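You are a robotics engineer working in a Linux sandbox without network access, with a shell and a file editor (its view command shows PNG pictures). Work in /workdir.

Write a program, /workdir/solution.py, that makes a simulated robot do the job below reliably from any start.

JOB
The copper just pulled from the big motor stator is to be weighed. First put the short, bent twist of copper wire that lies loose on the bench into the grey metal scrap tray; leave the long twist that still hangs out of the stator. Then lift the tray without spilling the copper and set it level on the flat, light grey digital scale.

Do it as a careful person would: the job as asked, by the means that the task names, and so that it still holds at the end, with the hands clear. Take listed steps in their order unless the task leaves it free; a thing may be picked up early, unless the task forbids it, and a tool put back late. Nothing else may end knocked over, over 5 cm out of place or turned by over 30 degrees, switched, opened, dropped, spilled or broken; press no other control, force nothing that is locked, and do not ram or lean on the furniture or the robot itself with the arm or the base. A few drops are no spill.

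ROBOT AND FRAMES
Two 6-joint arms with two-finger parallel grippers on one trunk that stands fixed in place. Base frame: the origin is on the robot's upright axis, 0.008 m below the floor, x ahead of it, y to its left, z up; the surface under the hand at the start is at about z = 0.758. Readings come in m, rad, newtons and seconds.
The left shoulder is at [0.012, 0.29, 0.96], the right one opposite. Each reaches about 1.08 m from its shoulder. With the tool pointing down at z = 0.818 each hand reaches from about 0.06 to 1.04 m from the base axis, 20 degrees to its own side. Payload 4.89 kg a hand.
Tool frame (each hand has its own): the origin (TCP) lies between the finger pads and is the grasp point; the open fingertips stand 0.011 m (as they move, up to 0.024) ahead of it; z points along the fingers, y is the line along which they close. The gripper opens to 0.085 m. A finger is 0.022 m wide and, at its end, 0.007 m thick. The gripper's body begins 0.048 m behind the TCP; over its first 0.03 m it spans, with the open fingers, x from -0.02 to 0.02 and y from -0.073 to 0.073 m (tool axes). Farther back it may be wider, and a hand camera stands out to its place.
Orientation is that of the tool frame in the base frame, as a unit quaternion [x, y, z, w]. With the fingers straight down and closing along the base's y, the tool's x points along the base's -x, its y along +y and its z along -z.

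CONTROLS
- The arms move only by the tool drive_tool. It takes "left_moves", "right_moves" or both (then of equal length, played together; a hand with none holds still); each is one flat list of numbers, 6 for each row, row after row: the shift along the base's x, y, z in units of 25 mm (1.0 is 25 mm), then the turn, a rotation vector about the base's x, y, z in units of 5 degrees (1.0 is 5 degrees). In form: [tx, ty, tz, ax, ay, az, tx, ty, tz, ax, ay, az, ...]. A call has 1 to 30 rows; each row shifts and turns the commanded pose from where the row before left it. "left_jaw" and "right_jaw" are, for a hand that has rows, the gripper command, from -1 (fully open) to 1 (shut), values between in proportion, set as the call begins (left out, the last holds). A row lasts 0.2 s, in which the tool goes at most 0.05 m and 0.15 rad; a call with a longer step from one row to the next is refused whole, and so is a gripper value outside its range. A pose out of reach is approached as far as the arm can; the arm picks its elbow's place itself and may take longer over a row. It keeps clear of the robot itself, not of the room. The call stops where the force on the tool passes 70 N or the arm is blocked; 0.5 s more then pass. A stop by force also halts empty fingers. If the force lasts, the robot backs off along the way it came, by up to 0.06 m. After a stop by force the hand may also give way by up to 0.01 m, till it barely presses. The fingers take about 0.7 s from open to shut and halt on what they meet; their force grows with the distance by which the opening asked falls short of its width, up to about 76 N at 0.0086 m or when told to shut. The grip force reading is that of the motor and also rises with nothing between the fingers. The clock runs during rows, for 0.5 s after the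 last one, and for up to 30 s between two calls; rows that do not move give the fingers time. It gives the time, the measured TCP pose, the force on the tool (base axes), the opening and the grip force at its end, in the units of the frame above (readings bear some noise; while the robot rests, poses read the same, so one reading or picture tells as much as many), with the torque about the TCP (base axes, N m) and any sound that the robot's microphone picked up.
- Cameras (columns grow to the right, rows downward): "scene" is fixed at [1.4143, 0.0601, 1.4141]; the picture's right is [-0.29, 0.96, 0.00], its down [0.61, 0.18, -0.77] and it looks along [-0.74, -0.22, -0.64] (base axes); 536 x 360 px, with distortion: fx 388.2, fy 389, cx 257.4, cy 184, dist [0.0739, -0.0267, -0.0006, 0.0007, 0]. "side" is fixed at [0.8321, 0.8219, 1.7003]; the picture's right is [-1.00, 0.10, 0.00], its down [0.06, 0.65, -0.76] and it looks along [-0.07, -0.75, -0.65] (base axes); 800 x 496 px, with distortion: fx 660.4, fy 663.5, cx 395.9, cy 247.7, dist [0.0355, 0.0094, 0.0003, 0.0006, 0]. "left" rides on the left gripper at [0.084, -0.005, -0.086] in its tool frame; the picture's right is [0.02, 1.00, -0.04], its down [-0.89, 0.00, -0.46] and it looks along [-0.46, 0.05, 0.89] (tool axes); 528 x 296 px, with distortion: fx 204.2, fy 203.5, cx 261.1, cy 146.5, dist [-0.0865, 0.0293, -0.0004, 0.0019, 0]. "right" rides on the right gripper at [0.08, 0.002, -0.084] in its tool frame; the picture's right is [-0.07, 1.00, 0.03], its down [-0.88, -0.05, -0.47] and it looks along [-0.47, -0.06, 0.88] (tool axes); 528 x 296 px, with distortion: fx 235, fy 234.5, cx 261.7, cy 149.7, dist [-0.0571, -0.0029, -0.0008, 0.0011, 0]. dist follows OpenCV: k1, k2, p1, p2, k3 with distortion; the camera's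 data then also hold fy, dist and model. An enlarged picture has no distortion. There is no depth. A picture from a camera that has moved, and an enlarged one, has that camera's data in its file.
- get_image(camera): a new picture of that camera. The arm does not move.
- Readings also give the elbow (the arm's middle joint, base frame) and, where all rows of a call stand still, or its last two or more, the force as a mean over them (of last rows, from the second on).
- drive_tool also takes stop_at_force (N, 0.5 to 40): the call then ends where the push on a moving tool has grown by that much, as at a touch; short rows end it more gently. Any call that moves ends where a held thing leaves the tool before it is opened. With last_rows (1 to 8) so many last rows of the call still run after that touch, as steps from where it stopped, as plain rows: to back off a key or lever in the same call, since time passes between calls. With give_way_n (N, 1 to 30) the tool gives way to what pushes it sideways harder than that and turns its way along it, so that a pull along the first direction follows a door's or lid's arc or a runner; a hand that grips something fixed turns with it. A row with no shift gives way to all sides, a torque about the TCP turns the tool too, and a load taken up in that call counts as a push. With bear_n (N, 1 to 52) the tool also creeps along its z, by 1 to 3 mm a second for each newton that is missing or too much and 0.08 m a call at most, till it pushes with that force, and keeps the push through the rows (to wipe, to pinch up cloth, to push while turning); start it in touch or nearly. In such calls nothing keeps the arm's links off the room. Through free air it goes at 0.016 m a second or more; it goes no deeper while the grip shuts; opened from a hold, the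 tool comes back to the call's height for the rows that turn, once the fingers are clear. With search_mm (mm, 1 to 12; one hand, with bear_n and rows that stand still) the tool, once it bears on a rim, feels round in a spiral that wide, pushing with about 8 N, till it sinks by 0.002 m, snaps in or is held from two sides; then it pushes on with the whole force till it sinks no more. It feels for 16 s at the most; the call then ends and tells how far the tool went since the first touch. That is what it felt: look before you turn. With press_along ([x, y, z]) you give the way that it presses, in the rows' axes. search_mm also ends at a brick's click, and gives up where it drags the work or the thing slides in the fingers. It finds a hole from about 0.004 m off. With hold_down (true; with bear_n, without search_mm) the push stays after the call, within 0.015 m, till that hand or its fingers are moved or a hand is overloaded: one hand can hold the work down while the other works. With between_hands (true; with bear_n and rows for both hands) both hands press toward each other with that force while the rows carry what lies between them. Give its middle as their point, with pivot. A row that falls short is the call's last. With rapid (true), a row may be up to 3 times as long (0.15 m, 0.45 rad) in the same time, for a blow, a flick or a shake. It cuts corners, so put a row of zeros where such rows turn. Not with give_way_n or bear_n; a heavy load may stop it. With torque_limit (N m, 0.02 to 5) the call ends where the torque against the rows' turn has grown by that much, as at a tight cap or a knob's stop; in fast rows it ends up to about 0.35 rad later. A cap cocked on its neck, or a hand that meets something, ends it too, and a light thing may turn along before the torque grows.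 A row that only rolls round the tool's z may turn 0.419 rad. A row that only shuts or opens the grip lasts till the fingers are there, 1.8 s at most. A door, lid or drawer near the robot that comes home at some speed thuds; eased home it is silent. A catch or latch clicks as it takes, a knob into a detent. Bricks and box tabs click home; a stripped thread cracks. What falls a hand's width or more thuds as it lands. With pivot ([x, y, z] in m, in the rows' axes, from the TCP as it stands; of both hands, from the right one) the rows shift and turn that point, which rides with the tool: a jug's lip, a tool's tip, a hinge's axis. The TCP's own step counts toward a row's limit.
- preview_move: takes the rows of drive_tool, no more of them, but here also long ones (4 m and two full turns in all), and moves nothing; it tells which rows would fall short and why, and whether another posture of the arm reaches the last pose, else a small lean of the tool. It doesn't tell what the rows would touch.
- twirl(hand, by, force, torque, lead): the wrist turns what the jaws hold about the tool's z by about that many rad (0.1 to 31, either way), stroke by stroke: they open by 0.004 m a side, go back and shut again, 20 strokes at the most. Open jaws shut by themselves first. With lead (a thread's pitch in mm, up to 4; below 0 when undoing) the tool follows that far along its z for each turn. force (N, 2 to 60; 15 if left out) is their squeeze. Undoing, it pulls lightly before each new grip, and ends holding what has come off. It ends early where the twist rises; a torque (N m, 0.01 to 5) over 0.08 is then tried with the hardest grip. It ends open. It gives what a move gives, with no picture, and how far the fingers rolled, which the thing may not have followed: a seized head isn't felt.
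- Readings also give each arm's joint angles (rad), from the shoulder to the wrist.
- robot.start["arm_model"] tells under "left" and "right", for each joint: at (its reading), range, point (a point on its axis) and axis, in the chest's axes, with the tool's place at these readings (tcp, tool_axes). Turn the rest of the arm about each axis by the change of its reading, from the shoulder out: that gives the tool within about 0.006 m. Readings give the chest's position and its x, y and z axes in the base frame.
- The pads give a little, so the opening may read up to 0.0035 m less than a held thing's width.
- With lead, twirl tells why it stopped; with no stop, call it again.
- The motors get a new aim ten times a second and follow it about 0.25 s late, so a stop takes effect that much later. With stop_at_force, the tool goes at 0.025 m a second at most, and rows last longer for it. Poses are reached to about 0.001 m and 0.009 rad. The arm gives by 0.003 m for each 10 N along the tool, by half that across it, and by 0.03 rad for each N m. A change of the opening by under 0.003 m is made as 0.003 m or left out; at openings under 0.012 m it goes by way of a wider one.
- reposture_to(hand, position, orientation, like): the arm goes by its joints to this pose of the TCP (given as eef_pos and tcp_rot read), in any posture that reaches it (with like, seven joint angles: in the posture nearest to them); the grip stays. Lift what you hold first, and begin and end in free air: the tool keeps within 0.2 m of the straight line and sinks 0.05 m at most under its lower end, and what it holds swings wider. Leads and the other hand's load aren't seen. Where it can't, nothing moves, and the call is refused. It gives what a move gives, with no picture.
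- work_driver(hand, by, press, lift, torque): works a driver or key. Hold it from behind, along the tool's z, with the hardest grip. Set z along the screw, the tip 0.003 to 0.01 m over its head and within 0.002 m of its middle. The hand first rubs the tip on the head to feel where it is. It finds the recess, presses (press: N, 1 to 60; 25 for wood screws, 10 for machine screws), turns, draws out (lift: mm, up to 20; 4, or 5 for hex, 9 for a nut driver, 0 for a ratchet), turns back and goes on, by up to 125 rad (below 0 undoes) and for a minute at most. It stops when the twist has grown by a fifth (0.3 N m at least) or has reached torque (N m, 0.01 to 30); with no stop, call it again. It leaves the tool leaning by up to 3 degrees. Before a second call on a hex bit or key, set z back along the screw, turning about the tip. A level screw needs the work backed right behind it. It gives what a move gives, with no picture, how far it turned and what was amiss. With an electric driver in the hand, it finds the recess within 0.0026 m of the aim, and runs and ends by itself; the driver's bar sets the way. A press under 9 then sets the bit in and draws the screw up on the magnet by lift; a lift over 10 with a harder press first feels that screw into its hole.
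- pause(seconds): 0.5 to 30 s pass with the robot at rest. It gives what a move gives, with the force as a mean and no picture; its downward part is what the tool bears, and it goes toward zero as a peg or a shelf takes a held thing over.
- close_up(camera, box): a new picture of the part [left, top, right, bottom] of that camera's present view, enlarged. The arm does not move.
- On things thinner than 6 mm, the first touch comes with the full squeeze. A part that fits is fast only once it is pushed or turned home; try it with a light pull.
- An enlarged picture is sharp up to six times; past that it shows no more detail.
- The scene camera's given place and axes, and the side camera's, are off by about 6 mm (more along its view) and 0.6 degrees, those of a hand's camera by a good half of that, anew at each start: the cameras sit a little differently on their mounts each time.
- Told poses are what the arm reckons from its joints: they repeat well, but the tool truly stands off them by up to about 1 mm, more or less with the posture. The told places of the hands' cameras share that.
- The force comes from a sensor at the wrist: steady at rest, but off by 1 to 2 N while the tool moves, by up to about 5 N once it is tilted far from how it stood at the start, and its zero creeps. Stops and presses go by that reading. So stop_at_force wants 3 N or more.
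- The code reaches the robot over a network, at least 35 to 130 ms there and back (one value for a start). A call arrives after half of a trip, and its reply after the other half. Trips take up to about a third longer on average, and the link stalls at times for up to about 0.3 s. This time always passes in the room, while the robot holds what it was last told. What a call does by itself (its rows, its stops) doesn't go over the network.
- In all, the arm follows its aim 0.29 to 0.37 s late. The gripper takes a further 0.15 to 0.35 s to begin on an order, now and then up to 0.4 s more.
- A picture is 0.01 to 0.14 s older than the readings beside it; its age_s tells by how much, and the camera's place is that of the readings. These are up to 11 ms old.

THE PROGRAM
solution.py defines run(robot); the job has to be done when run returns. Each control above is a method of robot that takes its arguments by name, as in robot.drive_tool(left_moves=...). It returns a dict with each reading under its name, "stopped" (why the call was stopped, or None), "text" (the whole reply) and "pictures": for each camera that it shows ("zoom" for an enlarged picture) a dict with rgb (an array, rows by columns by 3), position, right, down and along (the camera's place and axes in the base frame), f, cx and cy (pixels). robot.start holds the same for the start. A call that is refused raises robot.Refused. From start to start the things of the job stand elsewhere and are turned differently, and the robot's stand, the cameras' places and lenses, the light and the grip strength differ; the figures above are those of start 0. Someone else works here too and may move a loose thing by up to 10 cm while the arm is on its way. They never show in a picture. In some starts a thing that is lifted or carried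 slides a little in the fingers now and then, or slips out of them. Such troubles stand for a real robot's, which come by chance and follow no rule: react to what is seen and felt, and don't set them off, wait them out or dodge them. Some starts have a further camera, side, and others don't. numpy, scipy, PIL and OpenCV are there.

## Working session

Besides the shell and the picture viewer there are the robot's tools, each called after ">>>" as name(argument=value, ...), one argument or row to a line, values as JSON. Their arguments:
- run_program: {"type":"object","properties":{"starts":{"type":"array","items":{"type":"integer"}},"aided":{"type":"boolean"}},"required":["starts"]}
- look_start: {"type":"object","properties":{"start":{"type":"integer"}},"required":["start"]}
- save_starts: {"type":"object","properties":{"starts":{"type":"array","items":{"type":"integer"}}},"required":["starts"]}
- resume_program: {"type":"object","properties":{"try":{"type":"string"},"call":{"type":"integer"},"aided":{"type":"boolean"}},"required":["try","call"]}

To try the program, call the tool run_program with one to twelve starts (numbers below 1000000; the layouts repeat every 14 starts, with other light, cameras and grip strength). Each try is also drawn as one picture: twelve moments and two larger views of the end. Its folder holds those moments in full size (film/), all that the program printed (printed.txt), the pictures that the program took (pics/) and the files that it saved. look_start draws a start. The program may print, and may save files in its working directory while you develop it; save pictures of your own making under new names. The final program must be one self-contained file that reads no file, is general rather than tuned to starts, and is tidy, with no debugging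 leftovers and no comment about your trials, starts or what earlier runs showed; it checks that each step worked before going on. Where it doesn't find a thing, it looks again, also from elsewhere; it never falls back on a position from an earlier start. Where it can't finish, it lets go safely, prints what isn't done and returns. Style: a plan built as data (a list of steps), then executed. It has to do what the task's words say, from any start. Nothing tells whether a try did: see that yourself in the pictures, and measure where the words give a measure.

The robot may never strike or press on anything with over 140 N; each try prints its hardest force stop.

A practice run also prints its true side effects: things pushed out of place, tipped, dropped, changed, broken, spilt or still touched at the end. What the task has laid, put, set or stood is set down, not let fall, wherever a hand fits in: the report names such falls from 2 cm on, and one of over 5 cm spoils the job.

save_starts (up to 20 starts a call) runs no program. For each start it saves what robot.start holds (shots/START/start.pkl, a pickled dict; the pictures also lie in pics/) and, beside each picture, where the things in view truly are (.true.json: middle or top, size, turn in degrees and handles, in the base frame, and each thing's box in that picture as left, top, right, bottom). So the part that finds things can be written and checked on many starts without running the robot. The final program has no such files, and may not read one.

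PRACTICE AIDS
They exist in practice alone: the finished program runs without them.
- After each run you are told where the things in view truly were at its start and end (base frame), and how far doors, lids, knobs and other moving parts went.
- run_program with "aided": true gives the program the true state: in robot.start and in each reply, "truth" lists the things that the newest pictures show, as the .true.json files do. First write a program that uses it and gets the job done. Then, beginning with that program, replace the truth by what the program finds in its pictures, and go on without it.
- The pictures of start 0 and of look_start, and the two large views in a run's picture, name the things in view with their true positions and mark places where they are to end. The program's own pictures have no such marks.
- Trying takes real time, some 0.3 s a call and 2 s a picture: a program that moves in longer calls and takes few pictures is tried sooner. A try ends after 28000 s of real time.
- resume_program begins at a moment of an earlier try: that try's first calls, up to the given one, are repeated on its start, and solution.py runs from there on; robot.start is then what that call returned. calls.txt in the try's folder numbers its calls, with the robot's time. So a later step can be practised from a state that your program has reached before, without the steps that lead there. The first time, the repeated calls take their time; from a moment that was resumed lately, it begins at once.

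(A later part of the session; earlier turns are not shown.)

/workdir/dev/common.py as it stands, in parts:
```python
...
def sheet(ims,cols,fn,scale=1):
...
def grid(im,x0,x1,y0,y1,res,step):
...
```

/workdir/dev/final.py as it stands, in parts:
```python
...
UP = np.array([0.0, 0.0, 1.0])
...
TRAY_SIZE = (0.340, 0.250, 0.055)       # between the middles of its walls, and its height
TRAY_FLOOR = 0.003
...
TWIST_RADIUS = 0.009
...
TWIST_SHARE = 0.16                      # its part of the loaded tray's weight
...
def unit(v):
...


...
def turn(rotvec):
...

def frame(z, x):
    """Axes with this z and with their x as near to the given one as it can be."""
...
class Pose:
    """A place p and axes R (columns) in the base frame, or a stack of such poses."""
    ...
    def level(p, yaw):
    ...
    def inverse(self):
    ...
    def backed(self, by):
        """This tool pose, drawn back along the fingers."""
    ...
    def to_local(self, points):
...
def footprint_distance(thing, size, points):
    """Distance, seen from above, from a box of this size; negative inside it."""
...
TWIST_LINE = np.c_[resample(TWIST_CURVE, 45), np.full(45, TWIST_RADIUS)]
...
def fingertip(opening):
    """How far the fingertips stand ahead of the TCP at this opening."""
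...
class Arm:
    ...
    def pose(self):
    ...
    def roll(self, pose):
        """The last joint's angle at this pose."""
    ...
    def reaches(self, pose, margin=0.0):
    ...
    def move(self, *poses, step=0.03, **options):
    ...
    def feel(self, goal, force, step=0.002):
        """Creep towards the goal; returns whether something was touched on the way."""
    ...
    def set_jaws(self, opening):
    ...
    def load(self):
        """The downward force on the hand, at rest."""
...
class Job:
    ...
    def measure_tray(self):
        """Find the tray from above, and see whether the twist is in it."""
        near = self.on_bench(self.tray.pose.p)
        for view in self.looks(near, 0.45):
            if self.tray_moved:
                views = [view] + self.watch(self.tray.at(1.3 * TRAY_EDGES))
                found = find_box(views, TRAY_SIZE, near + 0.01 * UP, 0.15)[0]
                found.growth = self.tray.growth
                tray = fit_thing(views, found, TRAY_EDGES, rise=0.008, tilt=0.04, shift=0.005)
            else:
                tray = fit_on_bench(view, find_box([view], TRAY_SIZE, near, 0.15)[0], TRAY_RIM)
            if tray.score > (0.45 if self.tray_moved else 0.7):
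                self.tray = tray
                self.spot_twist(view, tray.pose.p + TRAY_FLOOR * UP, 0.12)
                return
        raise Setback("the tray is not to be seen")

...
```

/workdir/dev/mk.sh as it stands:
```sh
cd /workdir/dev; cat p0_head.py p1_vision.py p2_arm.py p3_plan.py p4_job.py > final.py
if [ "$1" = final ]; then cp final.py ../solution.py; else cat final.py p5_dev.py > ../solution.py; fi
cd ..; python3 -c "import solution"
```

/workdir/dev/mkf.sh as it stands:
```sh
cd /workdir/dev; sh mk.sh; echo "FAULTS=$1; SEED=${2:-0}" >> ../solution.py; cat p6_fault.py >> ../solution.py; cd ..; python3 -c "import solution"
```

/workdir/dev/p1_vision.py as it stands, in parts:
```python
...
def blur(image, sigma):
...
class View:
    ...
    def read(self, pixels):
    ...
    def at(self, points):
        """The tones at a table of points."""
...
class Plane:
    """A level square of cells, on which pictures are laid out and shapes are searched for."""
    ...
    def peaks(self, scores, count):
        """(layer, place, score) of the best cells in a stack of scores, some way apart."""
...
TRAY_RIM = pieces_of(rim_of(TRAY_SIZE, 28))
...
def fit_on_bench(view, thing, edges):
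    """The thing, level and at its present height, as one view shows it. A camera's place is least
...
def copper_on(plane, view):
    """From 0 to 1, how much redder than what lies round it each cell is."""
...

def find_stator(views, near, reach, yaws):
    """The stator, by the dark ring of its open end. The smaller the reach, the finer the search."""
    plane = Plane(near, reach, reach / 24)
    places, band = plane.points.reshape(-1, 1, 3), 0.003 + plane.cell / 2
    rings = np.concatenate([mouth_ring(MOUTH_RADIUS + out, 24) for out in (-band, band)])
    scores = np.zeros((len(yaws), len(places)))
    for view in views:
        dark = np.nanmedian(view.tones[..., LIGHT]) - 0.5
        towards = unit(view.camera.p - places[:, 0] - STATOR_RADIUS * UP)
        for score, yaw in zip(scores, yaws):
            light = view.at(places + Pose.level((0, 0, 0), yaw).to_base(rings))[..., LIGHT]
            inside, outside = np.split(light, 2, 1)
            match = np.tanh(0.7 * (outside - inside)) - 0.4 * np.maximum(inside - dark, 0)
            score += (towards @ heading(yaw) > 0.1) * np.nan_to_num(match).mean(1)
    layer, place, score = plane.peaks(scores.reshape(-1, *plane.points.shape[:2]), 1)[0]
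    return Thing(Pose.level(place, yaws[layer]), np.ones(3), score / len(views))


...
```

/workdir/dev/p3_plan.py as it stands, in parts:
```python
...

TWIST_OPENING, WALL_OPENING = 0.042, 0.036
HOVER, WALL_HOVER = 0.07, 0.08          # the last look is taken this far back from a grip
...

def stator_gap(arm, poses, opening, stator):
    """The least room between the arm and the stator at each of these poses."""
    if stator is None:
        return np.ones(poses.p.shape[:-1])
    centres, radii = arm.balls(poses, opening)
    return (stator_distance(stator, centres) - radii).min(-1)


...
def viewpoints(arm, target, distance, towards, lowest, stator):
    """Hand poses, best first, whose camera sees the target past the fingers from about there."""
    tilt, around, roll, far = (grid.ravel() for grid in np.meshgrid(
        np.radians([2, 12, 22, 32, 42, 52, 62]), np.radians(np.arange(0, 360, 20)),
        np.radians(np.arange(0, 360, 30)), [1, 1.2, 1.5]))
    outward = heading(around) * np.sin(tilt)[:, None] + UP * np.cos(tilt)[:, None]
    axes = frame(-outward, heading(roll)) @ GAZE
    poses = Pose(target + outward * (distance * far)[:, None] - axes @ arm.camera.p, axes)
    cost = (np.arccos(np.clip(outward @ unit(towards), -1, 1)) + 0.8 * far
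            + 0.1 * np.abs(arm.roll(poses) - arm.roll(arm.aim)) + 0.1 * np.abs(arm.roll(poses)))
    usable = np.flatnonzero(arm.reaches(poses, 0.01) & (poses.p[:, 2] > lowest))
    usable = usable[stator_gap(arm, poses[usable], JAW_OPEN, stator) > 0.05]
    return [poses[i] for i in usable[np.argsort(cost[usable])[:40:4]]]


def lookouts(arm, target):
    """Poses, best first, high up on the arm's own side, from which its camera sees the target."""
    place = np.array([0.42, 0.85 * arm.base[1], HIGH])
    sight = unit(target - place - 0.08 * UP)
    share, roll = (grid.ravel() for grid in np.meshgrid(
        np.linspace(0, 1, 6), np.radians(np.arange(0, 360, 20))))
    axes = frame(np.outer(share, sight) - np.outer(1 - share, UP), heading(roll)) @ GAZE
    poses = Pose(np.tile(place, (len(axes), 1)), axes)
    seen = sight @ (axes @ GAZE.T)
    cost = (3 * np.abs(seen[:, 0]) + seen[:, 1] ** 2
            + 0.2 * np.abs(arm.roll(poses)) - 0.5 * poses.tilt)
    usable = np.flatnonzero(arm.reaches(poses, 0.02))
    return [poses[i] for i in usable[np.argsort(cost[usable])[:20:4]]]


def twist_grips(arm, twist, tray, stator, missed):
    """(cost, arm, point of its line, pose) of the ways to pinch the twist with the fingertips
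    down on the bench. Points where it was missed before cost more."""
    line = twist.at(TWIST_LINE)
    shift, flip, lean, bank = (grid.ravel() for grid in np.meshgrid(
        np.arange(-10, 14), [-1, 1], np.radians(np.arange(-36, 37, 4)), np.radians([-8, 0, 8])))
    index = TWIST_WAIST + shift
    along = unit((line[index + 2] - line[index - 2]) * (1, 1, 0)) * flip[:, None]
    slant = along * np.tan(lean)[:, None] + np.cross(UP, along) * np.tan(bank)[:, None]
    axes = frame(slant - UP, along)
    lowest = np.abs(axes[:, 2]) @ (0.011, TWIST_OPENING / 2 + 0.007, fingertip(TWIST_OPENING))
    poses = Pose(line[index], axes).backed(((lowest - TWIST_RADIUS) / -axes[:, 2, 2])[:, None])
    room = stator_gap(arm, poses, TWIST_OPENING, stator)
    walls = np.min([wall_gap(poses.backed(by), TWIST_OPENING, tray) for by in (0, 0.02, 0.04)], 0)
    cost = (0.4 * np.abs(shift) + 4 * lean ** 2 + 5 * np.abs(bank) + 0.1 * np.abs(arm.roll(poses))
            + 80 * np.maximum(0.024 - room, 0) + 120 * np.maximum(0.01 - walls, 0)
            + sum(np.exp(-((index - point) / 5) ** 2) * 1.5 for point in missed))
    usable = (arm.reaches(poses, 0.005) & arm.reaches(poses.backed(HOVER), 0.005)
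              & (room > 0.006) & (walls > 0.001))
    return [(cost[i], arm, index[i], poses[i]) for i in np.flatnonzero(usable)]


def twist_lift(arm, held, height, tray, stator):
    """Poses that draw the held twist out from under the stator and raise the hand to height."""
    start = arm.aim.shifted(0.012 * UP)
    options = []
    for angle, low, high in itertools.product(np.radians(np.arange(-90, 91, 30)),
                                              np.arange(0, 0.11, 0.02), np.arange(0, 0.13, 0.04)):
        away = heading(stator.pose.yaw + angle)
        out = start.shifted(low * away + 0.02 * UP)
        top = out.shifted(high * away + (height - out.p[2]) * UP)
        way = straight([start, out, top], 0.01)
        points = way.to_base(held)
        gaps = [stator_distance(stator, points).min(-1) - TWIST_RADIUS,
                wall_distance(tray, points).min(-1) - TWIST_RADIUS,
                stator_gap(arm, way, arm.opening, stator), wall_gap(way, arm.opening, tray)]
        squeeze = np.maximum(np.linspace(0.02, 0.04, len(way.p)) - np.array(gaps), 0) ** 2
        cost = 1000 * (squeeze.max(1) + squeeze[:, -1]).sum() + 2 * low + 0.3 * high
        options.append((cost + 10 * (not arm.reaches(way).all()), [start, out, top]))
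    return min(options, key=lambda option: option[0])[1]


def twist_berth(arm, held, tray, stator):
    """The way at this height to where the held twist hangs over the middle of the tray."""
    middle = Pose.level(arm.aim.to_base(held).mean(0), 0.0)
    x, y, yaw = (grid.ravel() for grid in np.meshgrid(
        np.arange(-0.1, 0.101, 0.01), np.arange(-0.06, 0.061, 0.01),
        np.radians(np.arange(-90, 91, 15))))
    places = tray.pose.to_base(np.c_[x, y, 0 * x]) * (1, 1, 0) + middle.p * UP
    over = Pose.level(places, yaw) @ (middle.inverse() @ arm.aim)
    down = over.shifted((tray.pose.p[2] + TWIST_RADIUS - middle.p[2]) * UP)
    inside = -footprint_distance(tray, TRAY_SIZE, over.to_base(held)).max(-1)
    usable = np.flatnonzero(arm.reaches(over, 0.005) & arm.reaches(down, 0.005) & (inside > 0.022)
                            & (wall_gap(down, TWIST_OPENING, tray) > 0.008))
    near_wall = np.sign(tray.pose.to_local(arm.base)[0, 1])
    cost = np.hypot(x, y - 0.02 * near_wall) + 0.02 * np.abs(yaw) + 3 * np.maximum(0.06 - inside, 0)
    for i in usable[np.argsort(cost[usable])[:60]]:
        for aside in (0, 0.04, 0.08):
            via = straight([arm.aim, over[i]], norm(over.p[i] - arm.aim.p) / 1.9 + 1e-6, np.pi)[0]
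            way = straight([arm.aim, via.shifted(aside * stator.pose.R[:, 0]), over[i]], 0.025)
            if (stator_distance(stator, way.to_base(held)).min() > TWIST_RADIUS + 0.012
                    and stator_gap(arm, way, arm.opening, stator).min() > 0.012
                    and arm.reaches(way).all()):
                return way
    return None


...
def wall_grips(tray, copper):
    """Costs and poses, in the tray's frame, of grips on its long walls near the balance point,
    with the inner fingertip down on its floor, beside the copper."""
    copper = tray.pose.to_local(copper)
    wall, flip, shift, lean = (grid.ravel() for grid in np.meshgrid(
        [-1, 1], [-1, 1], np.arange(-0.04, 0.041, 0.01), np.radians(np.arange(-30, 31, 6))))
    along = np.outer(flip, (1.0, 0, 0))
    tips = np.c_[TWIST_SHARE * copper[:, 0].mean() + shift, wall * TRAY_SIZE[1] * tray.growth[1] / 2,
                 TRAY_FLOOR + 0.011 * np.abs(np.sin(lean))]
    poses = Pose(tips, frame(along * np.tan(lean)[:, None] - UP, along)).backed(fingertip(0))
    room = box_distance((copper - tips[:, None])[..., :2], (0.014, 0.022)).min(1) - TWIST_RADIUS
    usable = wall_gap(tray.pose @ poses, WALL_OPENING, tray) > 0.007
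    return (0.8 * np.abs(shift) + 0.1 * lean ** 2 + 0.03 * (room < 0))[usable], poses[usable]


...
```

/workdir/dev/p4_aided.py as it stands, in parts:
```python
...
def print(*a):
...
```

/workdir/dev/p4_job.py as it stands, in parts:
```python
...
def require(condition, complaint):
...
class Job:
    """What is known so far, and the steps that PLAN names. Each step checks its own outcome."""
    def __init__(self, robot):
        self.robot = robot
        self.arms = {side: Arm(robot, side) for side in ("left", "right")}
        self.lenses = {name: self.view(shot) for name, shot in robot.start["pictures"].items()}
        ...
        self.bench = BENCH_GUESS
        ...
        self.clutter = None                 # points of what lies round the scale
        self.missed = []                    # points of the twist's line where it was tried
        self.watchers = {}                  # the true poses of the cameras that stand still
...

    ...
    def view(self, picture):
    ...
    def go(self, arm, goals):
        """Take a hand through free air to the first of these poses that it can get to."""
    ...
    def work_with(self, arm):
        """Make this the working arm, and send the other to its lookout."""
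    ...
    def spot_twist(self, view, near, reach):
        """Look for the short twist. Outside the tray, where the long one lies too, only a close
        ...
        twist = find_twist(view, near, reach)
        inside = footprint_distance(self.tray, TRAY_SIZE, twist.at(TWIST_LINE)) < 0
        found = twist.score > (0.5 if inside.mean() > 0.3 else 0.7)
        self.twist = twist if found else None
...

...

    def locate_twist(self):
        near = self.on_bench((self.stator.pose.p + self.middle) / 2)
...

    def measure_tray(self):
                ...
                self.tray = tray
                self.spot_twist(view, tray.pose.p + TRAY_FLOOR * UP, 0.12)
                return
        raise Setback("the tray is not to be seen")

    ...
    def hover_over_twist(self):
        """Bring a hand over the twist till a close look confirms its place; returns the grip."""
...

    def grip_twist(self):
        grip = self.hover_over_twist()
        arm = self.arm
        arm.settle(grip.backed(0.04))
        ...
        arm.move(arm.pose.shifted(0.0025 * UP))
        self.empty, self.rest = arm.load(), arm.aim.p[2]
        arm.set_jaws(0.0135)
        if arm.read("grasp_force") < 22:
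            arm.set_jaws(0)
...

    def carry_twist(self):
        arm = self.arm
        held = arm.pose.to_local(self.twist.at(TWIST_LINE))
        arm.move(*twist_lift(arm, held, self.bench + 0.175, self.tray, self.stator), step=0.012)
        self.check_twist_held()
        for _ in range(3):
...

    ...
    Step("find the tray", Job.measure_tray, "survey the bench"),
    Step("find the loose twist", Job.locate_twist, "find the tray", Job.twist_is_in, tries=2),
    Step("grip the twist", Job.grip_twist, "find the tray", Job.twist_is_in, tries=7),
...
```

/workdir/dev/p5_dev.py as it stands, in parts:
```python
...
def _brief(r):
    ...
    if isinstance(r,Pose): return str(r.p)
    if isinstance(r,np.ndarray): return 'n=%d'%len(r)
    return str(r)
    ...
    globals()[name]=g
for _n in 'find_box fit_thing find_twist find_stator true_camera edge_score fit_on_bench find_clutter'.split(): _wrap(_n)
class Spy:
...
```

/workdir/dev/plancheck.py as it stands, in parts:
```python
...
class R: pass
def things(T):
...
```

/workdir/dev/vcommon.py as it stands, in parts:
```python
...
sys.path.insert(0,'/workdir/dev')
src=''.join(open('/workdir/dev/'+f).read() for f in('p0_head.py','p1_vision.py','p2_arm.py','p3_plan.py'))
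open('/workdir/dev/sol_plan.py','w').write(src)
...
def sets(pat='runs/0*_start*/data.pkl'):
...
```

>>> run_program(
  starts=[115,116,117,118,121,122],
  aided=true,
)

```text
start 115: the program ran to its end; ended at 260 s after 127 calls; force stops 0; side effects: none; picture: runs/018_start115/film.png
truly, at the start (base frame, m): pulled copper coil middle [0.444, -0.881, 0.76]; copper scrap tray top [0.69, -0.746, 0.753], turned -180.0 degrees; copper scrap tray middle [0.69, -0.746, 0.779], turned -180.0 degrees; scrap scale pan top [0.208, -0.718, 0.769], turned -104.0 degrees; scrap scale middle [0.19, -0.713, 0.76], turned -104.0 degrees
truly, at the end (base frame, m): pulled copper coil middle [0.534, -0.771, 0.788]; copper scrap tray top [0.69, -0.746, 0.753], turned -180.0 degrees; copper scrap tray middle [0.69, -0.746, 0.779], turned -180.0 degrees; scrap scale pan top [0.208, -0.718, 0.769], turned -104.0 degrees; steel bar middle [0.337, -0.84, 0.756], turned -102.0 degrees
truly, parts that move: press lever turns from 0 (shut) to 100 (open) degrees: -0 at the start, -0 to -0 on the way, -0 at the end; scrap scale tare button slides from 0 (shut) to 2 (open) mm: -0 at the start, -0 to -0 on the way, -0 at the end
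FAULT {'twist': (2, 0.6), 'tray': 6}
bring it over the tray: the right hand did not get there (INJECTED: the held thing left the tool)
grip the twist: no hand can get at the twist
grip the twist: no hand can get at the twist
grip the twist: the twist is no longer under the hand
grip the twist: no hand can get at the twist
grip the twist: no hand can get at the twist
grip the twist: the twist is no longer under the hand
grip the twist: no hand can get at the twist
Not done: grip the twist; bring it over the tray; lay it in the tray; find the scale; grip the tray's wall; lift the tray level; carry it over the scale; set it down; see it level on the scale; take the hand away

start 116: the program ran to its end; ended at 376 s after 189 calls; force stops 0; side effects: none; picture: runs/018_start116/film.png
truly, at the start (base frame, m): pulled copper coil middle [0.913, -0.199, 0.753]; copper scrap tray top [0.969, 0.076, 0.747], turned -130.0 degrees; copper scrap tray middle [0.969, 0.076, 0.772], turned -130.0 degrees; scrap scale pan top [0.648, -0.266, 0.763], turned -46.0 degrees; scrap scale middle [0.635, -0.279, 0.754], turned -46.0 degrees; scrap scale tare button middle [0.612, -0.378, 0.764], slid to -0.0 (shut 0.0, open 0.002); press lever middle [0.399, -0.516, 0.924], turned to -0.0 degrees (shut 0.0, open 100.0); flat screwdriver middle [0.664, -0.421, 0.757], turned 24.0 degrees; steel bar middle [0.811, -0.254, 0.75], turned -52.0 degrees; half drawn copper coil middle [0.89, -0.393, 0.78]; 21 mm shim ring middle [0.657, -0.526, 0.746], turned -163.0 degrees; rubber sealing ring middle [0.547, -0.529, 0.748], turned -130.0 degrees; bolt and nut middle [0.467, -0.518, 0.763], turned -6.0 degrees
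truly, at the end (base frame, m): pulled copper coil middle [0.748, -0.059, 0.753]; copper scrap tray top [0.969, 0.076, 0.747], turned -130.0 degrees; copper scrap tray middle [0.969, 0.076, 0.772], turned -130.0 degrees; scrap scale pan top [0.648, -0.266, 0.763], turned -46.0 degrees; steel bar middle [0.811, -0.254, 0.75], turned -52.0 degrees; scrap scale middle [0.635, -0.279, 0.754], turned -46.0 degrees; scrap scale tare button middle [0.612, -0.378, 0.764], slid to -0.0 (shut 0.0, open 0.002); half drawn copper coil middle [0.89, -0.393, 0.78]
truly, parts that move: scrap scale tare button slides from 0 (shut) to 2 (open) mm: -0 at the start, -0 to -0 on the way, -0 at the end; press lever turns from 0 (shut) to 100 (open) degrees: -0 at the start, -0 to -0 on the way, -0 at the end
FAULT {'twist': (2, 0.45), 'tray': 5, 'no_side': 1}
bring it over the tray: the right hand did not get there (INJECTED: the held thing left the tool)
bring it over the tray: the hand has no way to the tray
bring it over the tray: the hand has no way to the tray
bring it over the tray: the hand has no way to the tray
bring it over the tray: the hand has no way to the tray
bring it over the tray: the hand has no way to the tray
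bring it over the tray: the hand has no way to the tray
Not done: bring it over the tray; lay it in the tray; find the scale; grip the tray's wall; lift the tray level; carry it over the scale; set it down; see it level on the scale; take the hand away

start 117: the program ran to its end; ended at 272 s after 192 calls; force stops 0; side effects: none; picture: runs/018_start117/film.png
truly, at the start (base frame, m): pulled copper coil middle [0.896, -0.39, 0.757]; copper scrap tray top [1.004, -0.131, 0.751], turned -141.0 degrees; copper scrap tray middle [1.004, -0.131, 0.776], turned -141.0 degrees; scrap scale pan top [0.616, -0.393, 0.766], turned -54.0 degrees; press lever middle [0.331, -0.603, 0.927], turned to -0.0 degrees (shut 0.0, open 100.0); scrap scale tare button middle [0.564, -0.499, 0.768], slid to -0.0 (shut 0.0, open 0.002); scrap scale middle [0.601, -0.404, 0.757], turned -54.0 degrees; flat screwdriver middle [0.609, -0.561, 0.76], turned 13.0 degrees; press ram middle [0.245, -0.65, 0.85], slid to -0.0 (shut 0.0, open 0.038); bolt and nut middle [0.397, -0.617, 0.757], turned -167.0 degrees; bolt and nut middle [0.414, -0.652, 0.769], turned -12.0 degrees
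truly, at the end (base frame, m): pulled copper coil middle [0.565, -0.31, 0.778]; copper scrap tray top [0.624, -0.355, 0.769], turned 165.0 degrees; copper scrap tray middle [0.624, -0.355, 0.794], turned 165.0 degrees; scrap scale pan top [0.616, -0.393, 0.766], turned -54.0 degrees; press lever middle [0.331, -0.603, 0.927], turned to -0.0 degrees (shut 0.0, open 100.0)
truly, parts that move: press lever turns from 0 (shut) to 100 (open) degrees: -0 at the start, -0 to -0 on the way, -0 at the end; scrap scale tare button slides from 0 (shut) to 2 (open) mm: -0 at the start, -0 to -0 on the way, -0 at the end; press ram slides from 0 (shut) to 38 (open) mm: -0 at the start, -0 to -0 on the way, -0 at the end
FAULT {'twist': (1, 0.5), 'tray': 4, 'no_side': 1}
bring it over the tray: the right hand did not get there (INJECTED: the held thing left the tool)
carry it over the scale: the right hand did not get there (INJECTED: the held thing left the tool)
Done: the twist is in the tray, and the tray is level on the scale.

start 118: the program ran to its end; ended at 264 s after 196 calls; force stops 0; side effects: none; picture: runs/018_start118/film.png
truly, at the start (base frame, m): pulled copper coil middle [0.904, 0.364, 0.753]; copper scrap tray top [0.773, 0.612, 0.746], turned -91.0 degrees; copper scrap tray middle [0.773, 0.612, 0.772], turned -91.0 degrees; scrap scale pan top [0.722, 0.147, 0.762], turned -2.0 degrees; press lever middle [0.709, -0.207, 0.923], turned to -0.0 degrees (shut 0.0, open 100.0); scrap scale middle [0.721, 0.129, 0.753], turned -2.0 degrees; scrap scale tare button middle [0.773, 0.041, 0.763], slid to -0.0 (shut 0.0, open 0.002); flat screwdriver middle [0.854, 0.034, 0.756], turned 63.0 degrees; bolt and nut middle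 [0.762, -0.166, 0.752], turned -117.0 degrees; press ram middle [0.691, -0.304, 0.846], slid to -0.0 (shut 0.0, open 0.038); bolt and nut middle [0.8, -0.175, 0.752], turned -112.0 degrees; rubber sealing ring middle [0.831, -0.124, 0.747], turned -91.0 degrees; bolt and nut middle [0.834, -0.188, 0.752], turned -107.0 degrees; marker pen middle [0.832, -0.228, 0.752], turned -175.0 degrees
truly, at the end (base frame, m): pulled copper coil middle [0.626, 0.12, 0.774]; copper scrap tray top [0.706, 0.175, 0.764], turned -145.0 degrees; copper scrap tray middle [0.706, 0.175, 0.79], turned -145.0 degrees; scrap scale pan top [0.722, 0.147, 0.762], turned -2.0 degrees; press lever middle [0.709, -0.207, 0.923], turned to -0.0 degrees (shut 0.0, open 100.0)
truly, parts that move: press lever turns from 0 (shut) to 100 (open) degrees: -0 at the start, -0 to -0 on the way, -0 at the end; scrap scale tare button slides from 0 (shut) to 2 (open) mm: -0 at the start, -0 to -0 on the way, -0 at the end; press ram slides from 0 (shut) to 38 (open) mm: -0 at the start, -0 to -0 on the way, -0 at the end
FAULT {'twist': (2, 0.6), 'tray': 6}
bring it over the tray: the left hand did not get there (INJECTED: the held thing left the tool)
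carry it over the scale: the left hand did not get there (INJECTED: the held thing left the tool)
Done: the twist is in the tray, and the tray is level on the scale.

start 121: the program ran to its end; ended at 224 s after 132 calls; force stops 0; side effects: none; picture: runs/018_start121/film.png
truly, at the start (base frame, m): pulled copper coil middle [0.844, 0.47, 0.767]; copper scrap tray top [0.699, 0.71, 0.761], turned -87.0 degrees; copper scrap tray middle [0.699, 0.71, 0.786], turned -87.0 degrees; scrap scale pan top [0.675, 0.244, 0.776], turned 8.0 degrees; press lever middle [0.682, -0.111, 0.937], turned to -0.0 degrees (shut 0.0, open 100.0); press ram middle [0.669, -0.209, 0.86], slid to -0.0 (shut 0.0, open 0.038); scrap scale tare button middle [0.745, 0.149, 0.777], slid to -0.0 (shut 0.0, open 0.002); bolt and nut middle [0.733, -0.067, 0.766], turned -114.0 degrees; scrap scale middle [0.678, 0.226, 0.767], turned 8.0 degrees; flat screwdriver middle [0.812, 0.138, 0.77], turned 66.0 degrees; bolt and nut middle [0.771, -0.073, 0.766], turned -109.0 degrees; rubber sealing ring middle [0.799, -0.021, 0.761], turned -87.0 degrees; bolt and nut middle [0.806, -0.084, 0.766], turned -104.0 degrees; marker pen middle [0.805, -0.125, 0.766], turned -172.0 degrees; 21 mm shim ring middle [0.868, 0.03, 0.76], turned 82.0 degrees; terminal block middle [0.857, -0.068, 0.772], turned -129.0 degrees
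truly, at the end (base frame, m): pulled copper coil middle [0.716, 0.555, 0.793]; copper scrap tray top [0.699, 0.71, 0.761], turned -87.0 degrees; copper scrap tray middle [0.699, 0.71, 0.786], turned -87.0 degrees; scrap scale pan top [0.675, 0.244, 0.776], turned 8.0 degrees; steel bar middle [0.807, 0.36, 0.763], turned -9.0 degrees; burnt copper coil middle [1.014, 0.591, 0.919]; burnt copper coil middle [1.014, 0.582, 0.881]; burnt copper coil middle [1.024, 0.562, 0.85]; burnt copper coil middle [1.027, 0.562, 0.981]; burnt copper coil middle [1.049, 0.54, 0.828]; scrap scale middle [0.678, 0.226, 0.767], turned 8.0 degrees; half drawn copper coil middle [0.959, 0.312, 0.794]; motor stator middle [1.084, 0.484, 0.967], turned -58.0 degrees; bearing housing middle [0.868, 0.927, 0.794], turned -87.0 degrees
truly, parts that move: press lever turns from 0 (shut) to 100 (open) degrees: -0 at the start, -0 to -0 on the way, -0 at the end; press ram slides from 0 (shut) to 38 (open) mm: -0 at the start, -0 to -0 on the way, -0 at the end; scrap scale tare button slides from 0 (shut) to 2 (open) mm: -0 at the start, -0 to -0 on the way, -0 at the end
FAULT {'twist': (2, 0.6), 'tray': 6}
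bring it over the tray: the left hand did not get there (INJECTED: the held thing left the tool)
grip the twist: the twist is no longer under the hand
grip the twist: the twist is no longer under the hand
grip the twist: the twist is no longer under the hand
grip the twist: the twist is no longer under the hand
grip the twist: the twist is no longer under the hand
grip the twist: the twist is no longer under the hand
grip the twist: the twist is no longer under the hand
Not done: grip the twist; bring it over the tray; lay it in the tray; find the scale; grip the tray's wall; lift the tray level; carry it over the scale; set it down; see it level on the scale; take the hand away

start 122: the program ran to its end; ended at 301 s after 205 calls; force stops 0; side effects: none; picture: runs/018_start122/film.png
truly, at the start (base frame, m): pulled copper coil middle [0.388, 0.888, 0.752]; copper scrap tray top [0.123, 0.979, 0.746], turned -47.0 degrees; copper scrap tray middle [0.123, 0.979, 0.771], turned -47.0 degrees; scrap scale pan top [0.411, 0.62, 0.761], turned 30.0 degrees; scrap scale middle [0.42, 0.604, 0.752], turned 30.0 degrees; scrap scale tare button middle [0.51, 0.558, 0.762], slid to -0.0 (shut 0.0, open 0.002); steel bar middle [0.43, 0.781, 0.749], turned 31.0 degrees; flat screwdriver middle [0.577, 0.614, 0.755], turned 106.0 degrees; half drawn copper coil middle [0.578, 0.842, 0.779]; 21 mm shim ring middle [0.659, 0.581, 0.745], turned -57.0 degrees; press lever middle [0.637, 0.339, 0.922], turned to -0.0 degrees (shut 0.0, open 100.0); rubber sealing ring middle [0.669, 0.483, 0.746], turned -47.0 degrees; press ram middle [0.691, 0.256, 0.845], slid to -0.0 (shut 0.0, open 0.038); bolt and nut middle [0.648, 0.405, 0.751], turned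 -74.0 degrees; hex nut middle [0.747, 0.532, 0.747], turned -30.0 degrees; bolt and nut middle [0.681, 0.425, 0.751], turned -69.0 degrees
truly, at the end (base frame, m): pulled copper coil middle [0.363, 0.622, 0.773]; copper scrap tray top [0.377, 0.619, 0.764], turned -110.0 degrees; copper scrap tray middle [0.377, 0.619, 0.789], turned -110.0 degrees; scrap scale pan top [0.411, 0.62, 0.761], turned 30.0 degrees; press lever middle [0.637, 0.339, 0.922], turned to -0.0 degrees (shut 0.0, open 100.0)
truly, parts that move: scrap scale tare button slides from 0 (shut) to 2 (open) mm: -0 at the start, -0 to -0 on the way, -0 at the end; press lever turns from 0 (shut) to 100 (open) degrees: -0 at the start, -0 to -0 on the way, -0 at the end; press ram slides from 0 (shut) to 38 (open) mm: -0 at the start, -0 to -0 on the way, -0 at the end
FAULT {'twist': (1, 0.9), 'tray': 7, 'no_side': 1}
bring it over the tray: the left hand did not get there (INJECTED: the held thing left the tool)
carry it over the scale: the left hand did not get there (INJECTED: the held thing left the tool)
Done: the twist is in the tray, and the tray is level on the scale.
```

```bash
cd /workdir/dev; for s in 115 121 118 116; do echo == $s; sed -n '/SETBACK bring/,$p' ../runs/018_start$s/log.txt | grep -E "STEP|SETB|find_twist|stop_at" | cut -c1-130 | head -13; done; cat > v11.py <<'E'
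from vcommon import *
ims=[]
for s in (115,121,116):
  for n,D in sets('runs/018_start%d/data.pkl'%s):
    k=[i for i,d in enumerate(D) if d['tag']=='find the tray'][1]
    ds=D[k:k+2]+[d for d in D[k:] if d['tag'].startswith('grip')][:1]
    for d in ds: ims.append(d['pic']['rgb'])
sheet(ims,3,'a.png')
E
python3 v11.py
```

```text
== 115
SETBACK bring it over the tray the right hand did not get there (INJECTED: the held thing left the tool)
STEP find the tray
      find_twist [ 0.5266 -0.7628  0.7538] y-35.5 t0.0 g-1.000 s0.81 
STEP find the loose twist
      find_twist [ 0.3579 -1.0706  0.7508] y104.0 t0.0 g-1.000 s0.54 
      find_twist [ 0.5009 -0.7706  0.7508] y120.0 t0.0 g1.000 s0.64 
STEP grip the twist
SETBACK grip the twist no hand can get at the twist
STEP find the tray
      find_twist [ 0.5274 -0.7626  0.7538] y-35.5 t0.0 g-1.000 s0.81 
STEP find the loose twist
      find_twist [ 0.3399 -1.0396  0.7508] y-43.0 t0.0 g1.000 s0.55 
      find_twist [ 0.5009 -0.7726  0.7508] y121.5 t0.0 g1.000 s0.65 
== 121
SETBACK bring it over the tray the left hand did not get there (INJECTED: the held thing left the tool)
STEP find the tray
      find_twist [0.7154 0.5745 0.7622] y-104.0 t0.0 g1.000 s0.64 
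STEP find the loose twist
      find_twist [0.7168 0.603  0.7592] y-113.5 t0.0 g1.000 s0.61 
STEP grip the twist
      find_twist [0.7208 0.563  0.7592] y69.0 t0.0 g1.000 s0.71 
SETBACK grip the twist the twist is no longer under the hand
STEP find the tray
      find_twist [0.7143 0.5745 0.7622] y-104.0 t0.0 g1.000 s0.65 
STEP find the loose twist
      find_twist [0.7168 0.603  0.7592] y-113.5 t0.0 g1.000 s0.60 
STEP grip the twist
== 118
SETBACK bring it over the tray the left hand did not get there (INJECTED: the held thing left the tool)
STEP find the tray
      find_twist [0.773  0.5152 0.749 ] y20.5 t0.0 g1.000 s0.95 
STEP find the scale
STEP grip the tray's wall
    59 t100 left 6 {'stop_at_force': 6.0} [0.6453, 0.5981, 0.8075] lean0 w 0.036 0.0 [0.1, 0.3, 0.7] 
    61 t107 left 27 {'stop_at_force': 4.0} [0.6459, 0.5977, 0.7724] lean0 w 0.0199 0.0 [0.4, 0.1, 1.1] stopped in row 20 (left han
STEP lift the tray level
STEP carry it over the scale
    77 t125 left 7 {'stop_at_force': 6} [0.6294, 0.5645, 0.8111] lean2 w 0.0032 43.4 [0.3, 0.3, -11.5] 
    82 t130 left 7 {'stop_at_force': 6} [0.6133, 0.5308, 0.8105] lean2 w 0.0035 42.5 [0.0, 0.5, -11.5] 
    87 t135 left 7 {'stop_at_force': 6} [0.5995, 0.4817, 0.8109] lean1 w 0.0035 43.5 [0.1, 0.2, -11.5] 
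    92 t141 left 7 {'stop_at_force': 6} [0.5878, 0.4318, 0.8108] lean1 w 0.0035 43.3 [0.1, 0.4, -11.6] 
== 116
SETBACK bring it over the tray the right hand did not get there (INJECTED: the held thing left the tool)
STEP find the tray
      find_twist [0.9305 0.2638 0.7487] y-121.5 t0.0 g1.000 s0.35 
STEP find the loose twist
      find_twist [ 0.7742 -0.0479  0.7457] y-19.0 t0.0 g-1.000 s0.91 
STEP grip the twist
      find_twist [ 0.7752 -0.0459  0.7457] y-19.0 t0.0 g-1.000 s0.92 
    57 t94 right 30 {'stop_at_force': 4.0} [0.7483, -0.0607, 0.7678] lean0 w 0.0418 0.0 [-0.4, 0.3, 1.2] stopped in row 23 (right 
STEP bring it over the tray
SETBACK bring it over the tray the hand has no way to the tray
    63 t111 right 30 {'stop_at_force': 4.0} [0.7337, -0.0745, 0.8305] lean0 w 0.0177 27.9 [0.2, -0.2, -0.9] 
    64 t116 right 22 {'stop_at_force': 4.0} [0.7341, -0.0746, 0.7702] lean0 w 0.0177 27.8 [0.2, -0.1, 0.8] stopped in row 22 (righ
STEP find the tray
```

View /workdir/dev/a.png

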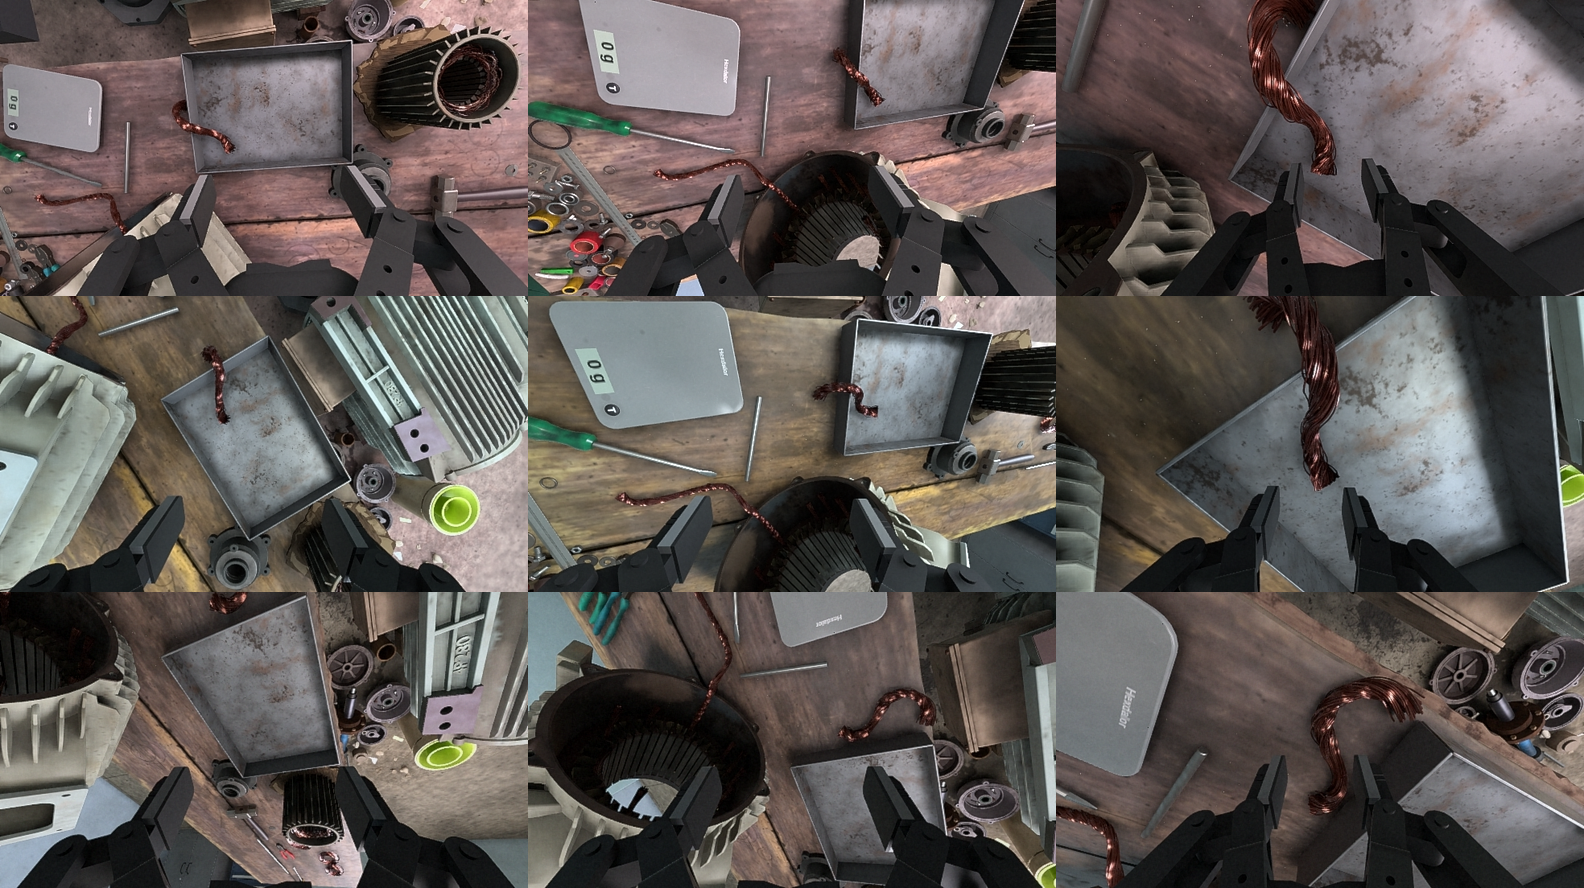

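```bash
cd /workdir/dev; cat > sub.py <<'E'
def sub(fn,pairs):
    s=open(fn).read()
    for a,b in pairs:
        assert s.count(a)==1,(fn,a,s.count(a))
        s=s.replace(a,b)
    open(fn,'w').write(s)
E
python3 - <<'E'
from sub import sub
sub('p1_vision.py',[('def find_stator(','''def rim_crossing(view, tray):
    """The point of the tray's rim that copper lies across, or None."""
    plane = Plane(tray.pose.p + TRAY_SIZE[2] * UP, 0.25, 0.002)
    on_rim = np.abs(footprint_distance(tray, TRAY_SIZE, plane.points)) < plane.cell / 2
    _, place, score = plane.peaks((on_rim * blur(copper_on(plane, view), 2))[None], 1)[0]
    return place if score > 0.72 else None


def find_stator(''')])
sub('p3_plan.py',[
('def twist_lift(','''def rim_grips(arm, crossing, tray, stator):
    """(cost, arm, pose) of the ways to pinch what lies across this point of the tray's rim."""
    half = (TRAY_SIZE * tray.growth)[:2] / 2
    wall = np.argmax(np.abs(tray.pose.to_local(crossing)[0, :2]) - half)
    flip, lean, bank = grid([-1, 1], np.radians(np.arange(-30, 31, 6)), np.radians([-12, 0, 12]))
    axes = leaning(np.outer(flip, tray.pose.R[:, wall]), lean, bank)
    poses = Pose(crossing, axes).backed(fingertip(2 * TWIST_RADIUS))
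    cost = 4 * lean ** 2 + 5 * np.abs(bank) + 0.1 * np.abs(arm.roll(poses))
    usable = (arm.reaches(poses, 0.005) & arm.reaches(poses.backed(HOVER), 0.005)
              & (stator_gap(arm, poses, RIM_OPENING, stator) > 0.015))
    return [(cost[i], arm, poses[i]) for i in np.flatnonzero(usable)]


def twist_lift('''),
('TWIST_OPENING, WALL_OPENING = 0.042, 0.036','TWIST_OPENING, RIM_OPENING, WALL_OPENING = 0.042, 0.064, 0.036'),
('def stator_gap(','''def grid(*axes):
    """All combinations of these values, as one flat array for each axis."""
    return [values.ravel() for values in np.meshgrid(*axes)]


def leaning(along, lean, bank=0.0):
    """Tool axes with x along these level directions and the fingers down, leant that way and
    banked sideways."""
    slant = (along.T * np.tan(lean) + np.cross(UP, along).T * np.tan(bank)).T
    return frame(slant - UP, along)


def stator_gap('''),
('''    tilt, around, roll, far = (grid.ravel() for grid in np.meshgrid(
        np.radians([2, 12, 22, 32, 42, 52, 62]), np.radians(np.arange(0, 360, 20)),
        np.radians(np.arange(0, 360, 30)), [1, 1.2, 1.5]))
''','''    tilt, around, roll, far = grid(
        np.radians(np.arange(2, 63, 10)), np.radians(np.arange(0, 360, 20)),
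        np.radians(np.arange(0, 360, 30)), [1, 1.2, 1.5])
'''),
('''    share, roll = (grid.ravel() for grid in np.meshgrid(
        np.linspace(0, 1, 6), np.radians(np.arange(0, 360, 20))))
''','''    share, roll = grid(np.linspace(0, 1, 6), np.radians(np.arange(0, 360, 20)))
'''),
('''    shift, flip, lean, bank = (grid.ravel() for grid in np.meshgrid(
        np.arange(-10, 14), [-1, 1], np.radians(np.arange(-36, 37, 4)), np.radians([-8, 0, 8])))
''','''    shift, flip, lean, bank = grid(np.arange(-10, 14), [-1, 1], np.radians(np.arange(-36, 37, 4)),
                                   np.radians([-8, 0, 8]))
'''),
('''    slant = along * np.tan(lean)[:, None] + np.cross(UP, along) * np.tan(bank)[:, None]
    axes = frame(slant - UP, along)
''','''    axes = leaning(along, lean, bank)
'''),
('''def twist_lift(arm, held, height, tray, stator):
    """Poses that draw the held twist out from under the stator and raise the hand to height."""''','''def twist_lift(arm, held, tray, stator):
    """Poses that draw the held twist out from under the stator and raise it so high that it clears
    the tray's wall even if it hangs down."""'''),
('(height - out.p[2]) * UP)','0.118 * UP)'),
('''    """The way at this height to where the held twist hangs over the middle of the tray."""''','''    """The way at this height to where the held twist hangs over the middle of the tray, or None.
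    The hand is tipped only where it would not reach otherwise."""'''),
('''    x, y, yaw = (grid.ravel() for grid in np.meshgrid(
        np.arange(-0.1, 0.101, 0.01), np.arange(-0.06, 0.061, 0.01),
        np.radians(np.arange(-90, 91, 15))))
''','''    x, y, yaw, tip = grid(np.arange(-0.1, 0.101, 0.01), np.arange(-0.06, 0.061, 0.01),
                          np.radians(np.arange(-90, 91, 15)), np.radians([0, 8, 16]))
    hinge = unit(np.cross(tray.pose.p - arm.base, UP))
'''),
('''    over = Pose.level(places, yaw) @ (middle.inverse() @ arm.aim)
''','''    axes = turn(np.outer(tip, hinge)) @ turn(np.outer(yaw, UP))
    over = Pose(places, axes) @ (middle.inverse() @ arm.aim)
'''),
('''    cost = np.hypot(x, y - 0.02 * near_wall) + 0.02 * np.abs(yaw) + 3 * np.maximum(0.06 - inside, 0)
''','''    cost = (np.hypot(x, y - 0.02 * near_wall) + 0.02 * np.abs(yaw) + tip
            + 3 * np.maximum(0.06 - inside, 0))
'''),
('''    wall, flip, shift, lean = (grid.ravel() for grid in np.meshgrid(
        [-1, 1], [-1, 1], np.arange(-0.04, 0.041, 0.01), np.radians(np.arange(-30, 31, 6))))
    along = np.outer(flip, (1.0, 0, 0))
    tips = np.c_[TWIST_SHARE * copper[:, 0].mean() + shift, wall * TRAY_SIZE[1] * tray.growth[1] / 2,
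                 TRAY_FLOOR + 0.011 * np.abs(np.sin(lean))]
    poses = Pose(tips, frame(along * np.tan(lean)[:, None] - UP, along)).backed(fingertip(0))
''','''    wall, flip, shift, lean = grid([-1, 1], [-1, 1], np.arange(-0.04, 0.041, 0.01),
                                   np.radians(np.arange(-30, 31, 6)))
    tips = np.c_[TWIST_SHARE * copper[:, 0].mean() + shift,
                 wall * TRAY_SIZE[1] * tray.growth[1] / 2,
                 TRAY_FLOOR + 0.011 * np.abs(np.sin(lean))]
    poses = Pose(tips, leaning(np.outer(flip, (1.0, 0, 0)), lean)).backed(fingertip(0))
'''),
])
sub('p4_job.py',[
('''        self.missed = []''','''        self.crossing = None                # where a fallen twist lies across the tray's rim
        self.held = None                    # points of the held twist, in the tool frame
        self.missed = []'''),
('twist.at(TWIST_LINE)) < 0\n','twist.at(TWIST_LINE)) < -0.003\n'),
('''    def locate_twist(self):''','''    def twist_is_placed(self):
        return self.tray_loaded or self.crossing is not None

    def locate_twist(self):'''),
('''                self.spot_twist(view, tray.pose.p + TRAY_FLOOR * UP, 0.12)
''','''                self.spot_twist(view, tray.pose.p + TRAY_FLOOR * UP, 0.12)
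                self.crossing = None if self.tray_loaded else rim_crossing(view, tray)
'''),
('''    def grip_twist(self):
        grip = self.hover_over_twist()
''','''    def straddle_on_bench(self):
        """Put the fingers down on either side of the twist; this tells the bench's height."""
        grip = self.hover_over_twist()
'''),
('''        self.empty, self.rest = arm.load(), arm.aim.p[2]
        arm.set_jaws(0.0135)
''','''        self.held, self.rest = arm.aim.to_local(self.twist.at(TWIST_LINE)), arm.aim.p[2]

    def straddle_on_rim(self):
        """Put the fingers on either side of a twist that has fallen across the tray's rim."""
        grips = [grip for arm in self.arms.values()
                 for grip in rim_grips(arm, self.crossing, self.tray, self.stator)]
        require(grips, "no hand can get at the twist")
        _, arm, grip = min(grips, key=lambda grip: grip[0])
        self.work_with(arm)
        self.go(arm, [grip.backed(HOVER)])
        arm.set_jaws(RIM_OPENING)
        arm.feel(grip, 4, 0.004)
        self.held = np.linspace((-0.09, 0, 0.012), (0.09, 0, 0.012), 19)
        self.rest = grip.p[2] - TRAY_SIZE[2]

    def grip_twist(self):
        if self.crossing is None:
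            self.straddle_on_bench()
        else:
            self.straddle_on_rim()
        arm = self.arm
        self.empty = arm.load()
        arm.set_jaws(0.0135)
'''),
('''        held = arm.pose.to_local(self.twist.at(TWIST_LINE))
        arm.move(*twist_lift(arm, held, self.bench + 0.175, self.tray, self.stator), step=0.012)
''','''        arm.move(*twist_lift(arm, self.held, self.tray, self.stator), step=0.012)
'''),
('twist_berth(arm, held,','twist_berth(arm, self.held,'),
('"find the tray", Job.twist_is_in, tries=2)','"find the tray", Job.twist_is_placed, tries=2)'),
])
E
sed -i 's/twist_is_placed/twist_is_at_tray/' p4_job.py; sed -i "s/ fit_on_bench find_clutter/ fit_on_bench rim_crossing find_clutter/; s/if isinstance(r,np.ndarray): return 'n=%d'%len(r)/if isinstance(r,np.ndarray) and r.ndim>1: return 'n=%d'%len(r)/" p5_dev.py
cat > v12.py <<'E'
from vcommon import *
for n,D in sets('runs/01[78]_start*/data.pkl'):
    out=n
    ds=[d for d in D if d['tag'] in('find the tray','lay it in the tray') and d['pic']['f']<300][:3]
    for d in ds:
        v=view(d); tray,scale,tw,st,z=things(d['T']); tray=fit_on_bench(v,tray,TRAY_RIM)
        plane = Plane(tray.pose.p + TRAY_SIZE[2] * UP, 0.25, 0.002)
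        on_rim = np.abs(footprint_distance(tray, TRAY_SIZE, plane.points)) < plane.cell / 2
        _, place, score = plane.peaks((on_rim * blur(copper_on(plane, v), 2))[None], 1)[0]
        out+=' %.2f %s'%(score,tray.pose.to_local(place)[0,:2].round(2))
    print(out)
E
python3 v12.py
```

```text
017_start101 0.19 [-0.17  0.04] 0.10 [-0.07 -0.13] 0.07 [-0.17 -0.02]
017_start102 0.18 [-0.14 -0.12] 0.11 [-0.14 -0.13]
017_start103 0.28 [-0.09  0.13] 0.18 [-0.08  0.13]
017_start105 0.42 [-0.17  0.02] 0.44 [-0.17  0.02]
017_start106 0.19 [-0.17  0.02] 0.31 [-0.13 -0.13]
017_start107 0.38 [-0.17 -0.05] 0.43 [-0.17 -0.05]
017_start108 0.28 [-0.07 -0.13] 0.29 [-0.07 -0.13]
017_start109 0.13 [-0.12 -0.13] 0.10 [-0.15  0.12]
017_start110 0.30 [-0.08  0.13] 0.45 [-0.14 -0.13]
017_start111 0.08 [-0.17 -0.02] 0.11 [-0.17 -0.02] 0.12 [-0.17 -0.02]
017_start113 0.14 [-0.15  0.12] 0.09 [-0.15  0.12]
017_start114 0.18 [-0.13 -0.13] 0.20 [-0.07 -0.13]
018_start115 0.44 [-0.14 -0.13] 0.89 [0.17 0.03] 0.89 [0.17 0.03]
018_start116 0.33 [-0.12 -0.13] 0.37 [-0.11 -0.13] 0.22 [-0.17 -0.02]
018_start117 0.10 [-0.08  0.13] 0.05 [-0.15  0.13] 0.21 [-0.16 -0.13]
018_start118 0.07 [-0.15  0.13] 0.06 [-0.15  0.13] 0.08 [0.09 0.13]
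018_start121 0.05 [-0.15  0.13] 0.97 [ 0.17 -0.01] 0.97 [ 0.17 -0.01]
018_start122 0.06 [-0.15  0.12] 0.08 [-0.17 -0.01] 0.06 [-0.17 -0.01]
```

```bash
cd /workdir/dev; python3 - <<'E'
from sub import sub
sub('p4_job.py',[('''                self.spot_twist(view, tray.pose.p + TRAY_FLOOR * UP, 0.12)
                self.crossing = None if self.tray_loaded else rim_crossing(view, tray)
''','''                if self.held is not None:
                    self.spot_twist(view, tray.pose.p + TRAY_FLOOR * UP, 0.12)
                    self.crossing = None if self.tray_loaded else rim_crossing(view, tray)
'''),
('"""Find the tray from above, and see whether the twist is in it."""','"""Find the tray from above and, once the twist has been taken, whether it is in there."""'),
('# points of the held twist, in the tool frame','# points of the twist as last taken, in the tool frame')])
E
sh mkf.sh "[dict(twist=(2,.55),tray=3),dict(twist=(2,.45),tray=5,no_side=1),dict(twist=(2,.6),tray=6),dict(twist=(2,.5),tray=8,no_side=1),dict(twist=(2,.52),tray=8),dict(twist=(2,.65),tray=7,no_side=1)]"; awk 'length>100{print FILENAME": "FNR}' final.py
```

```text
(no output)
```

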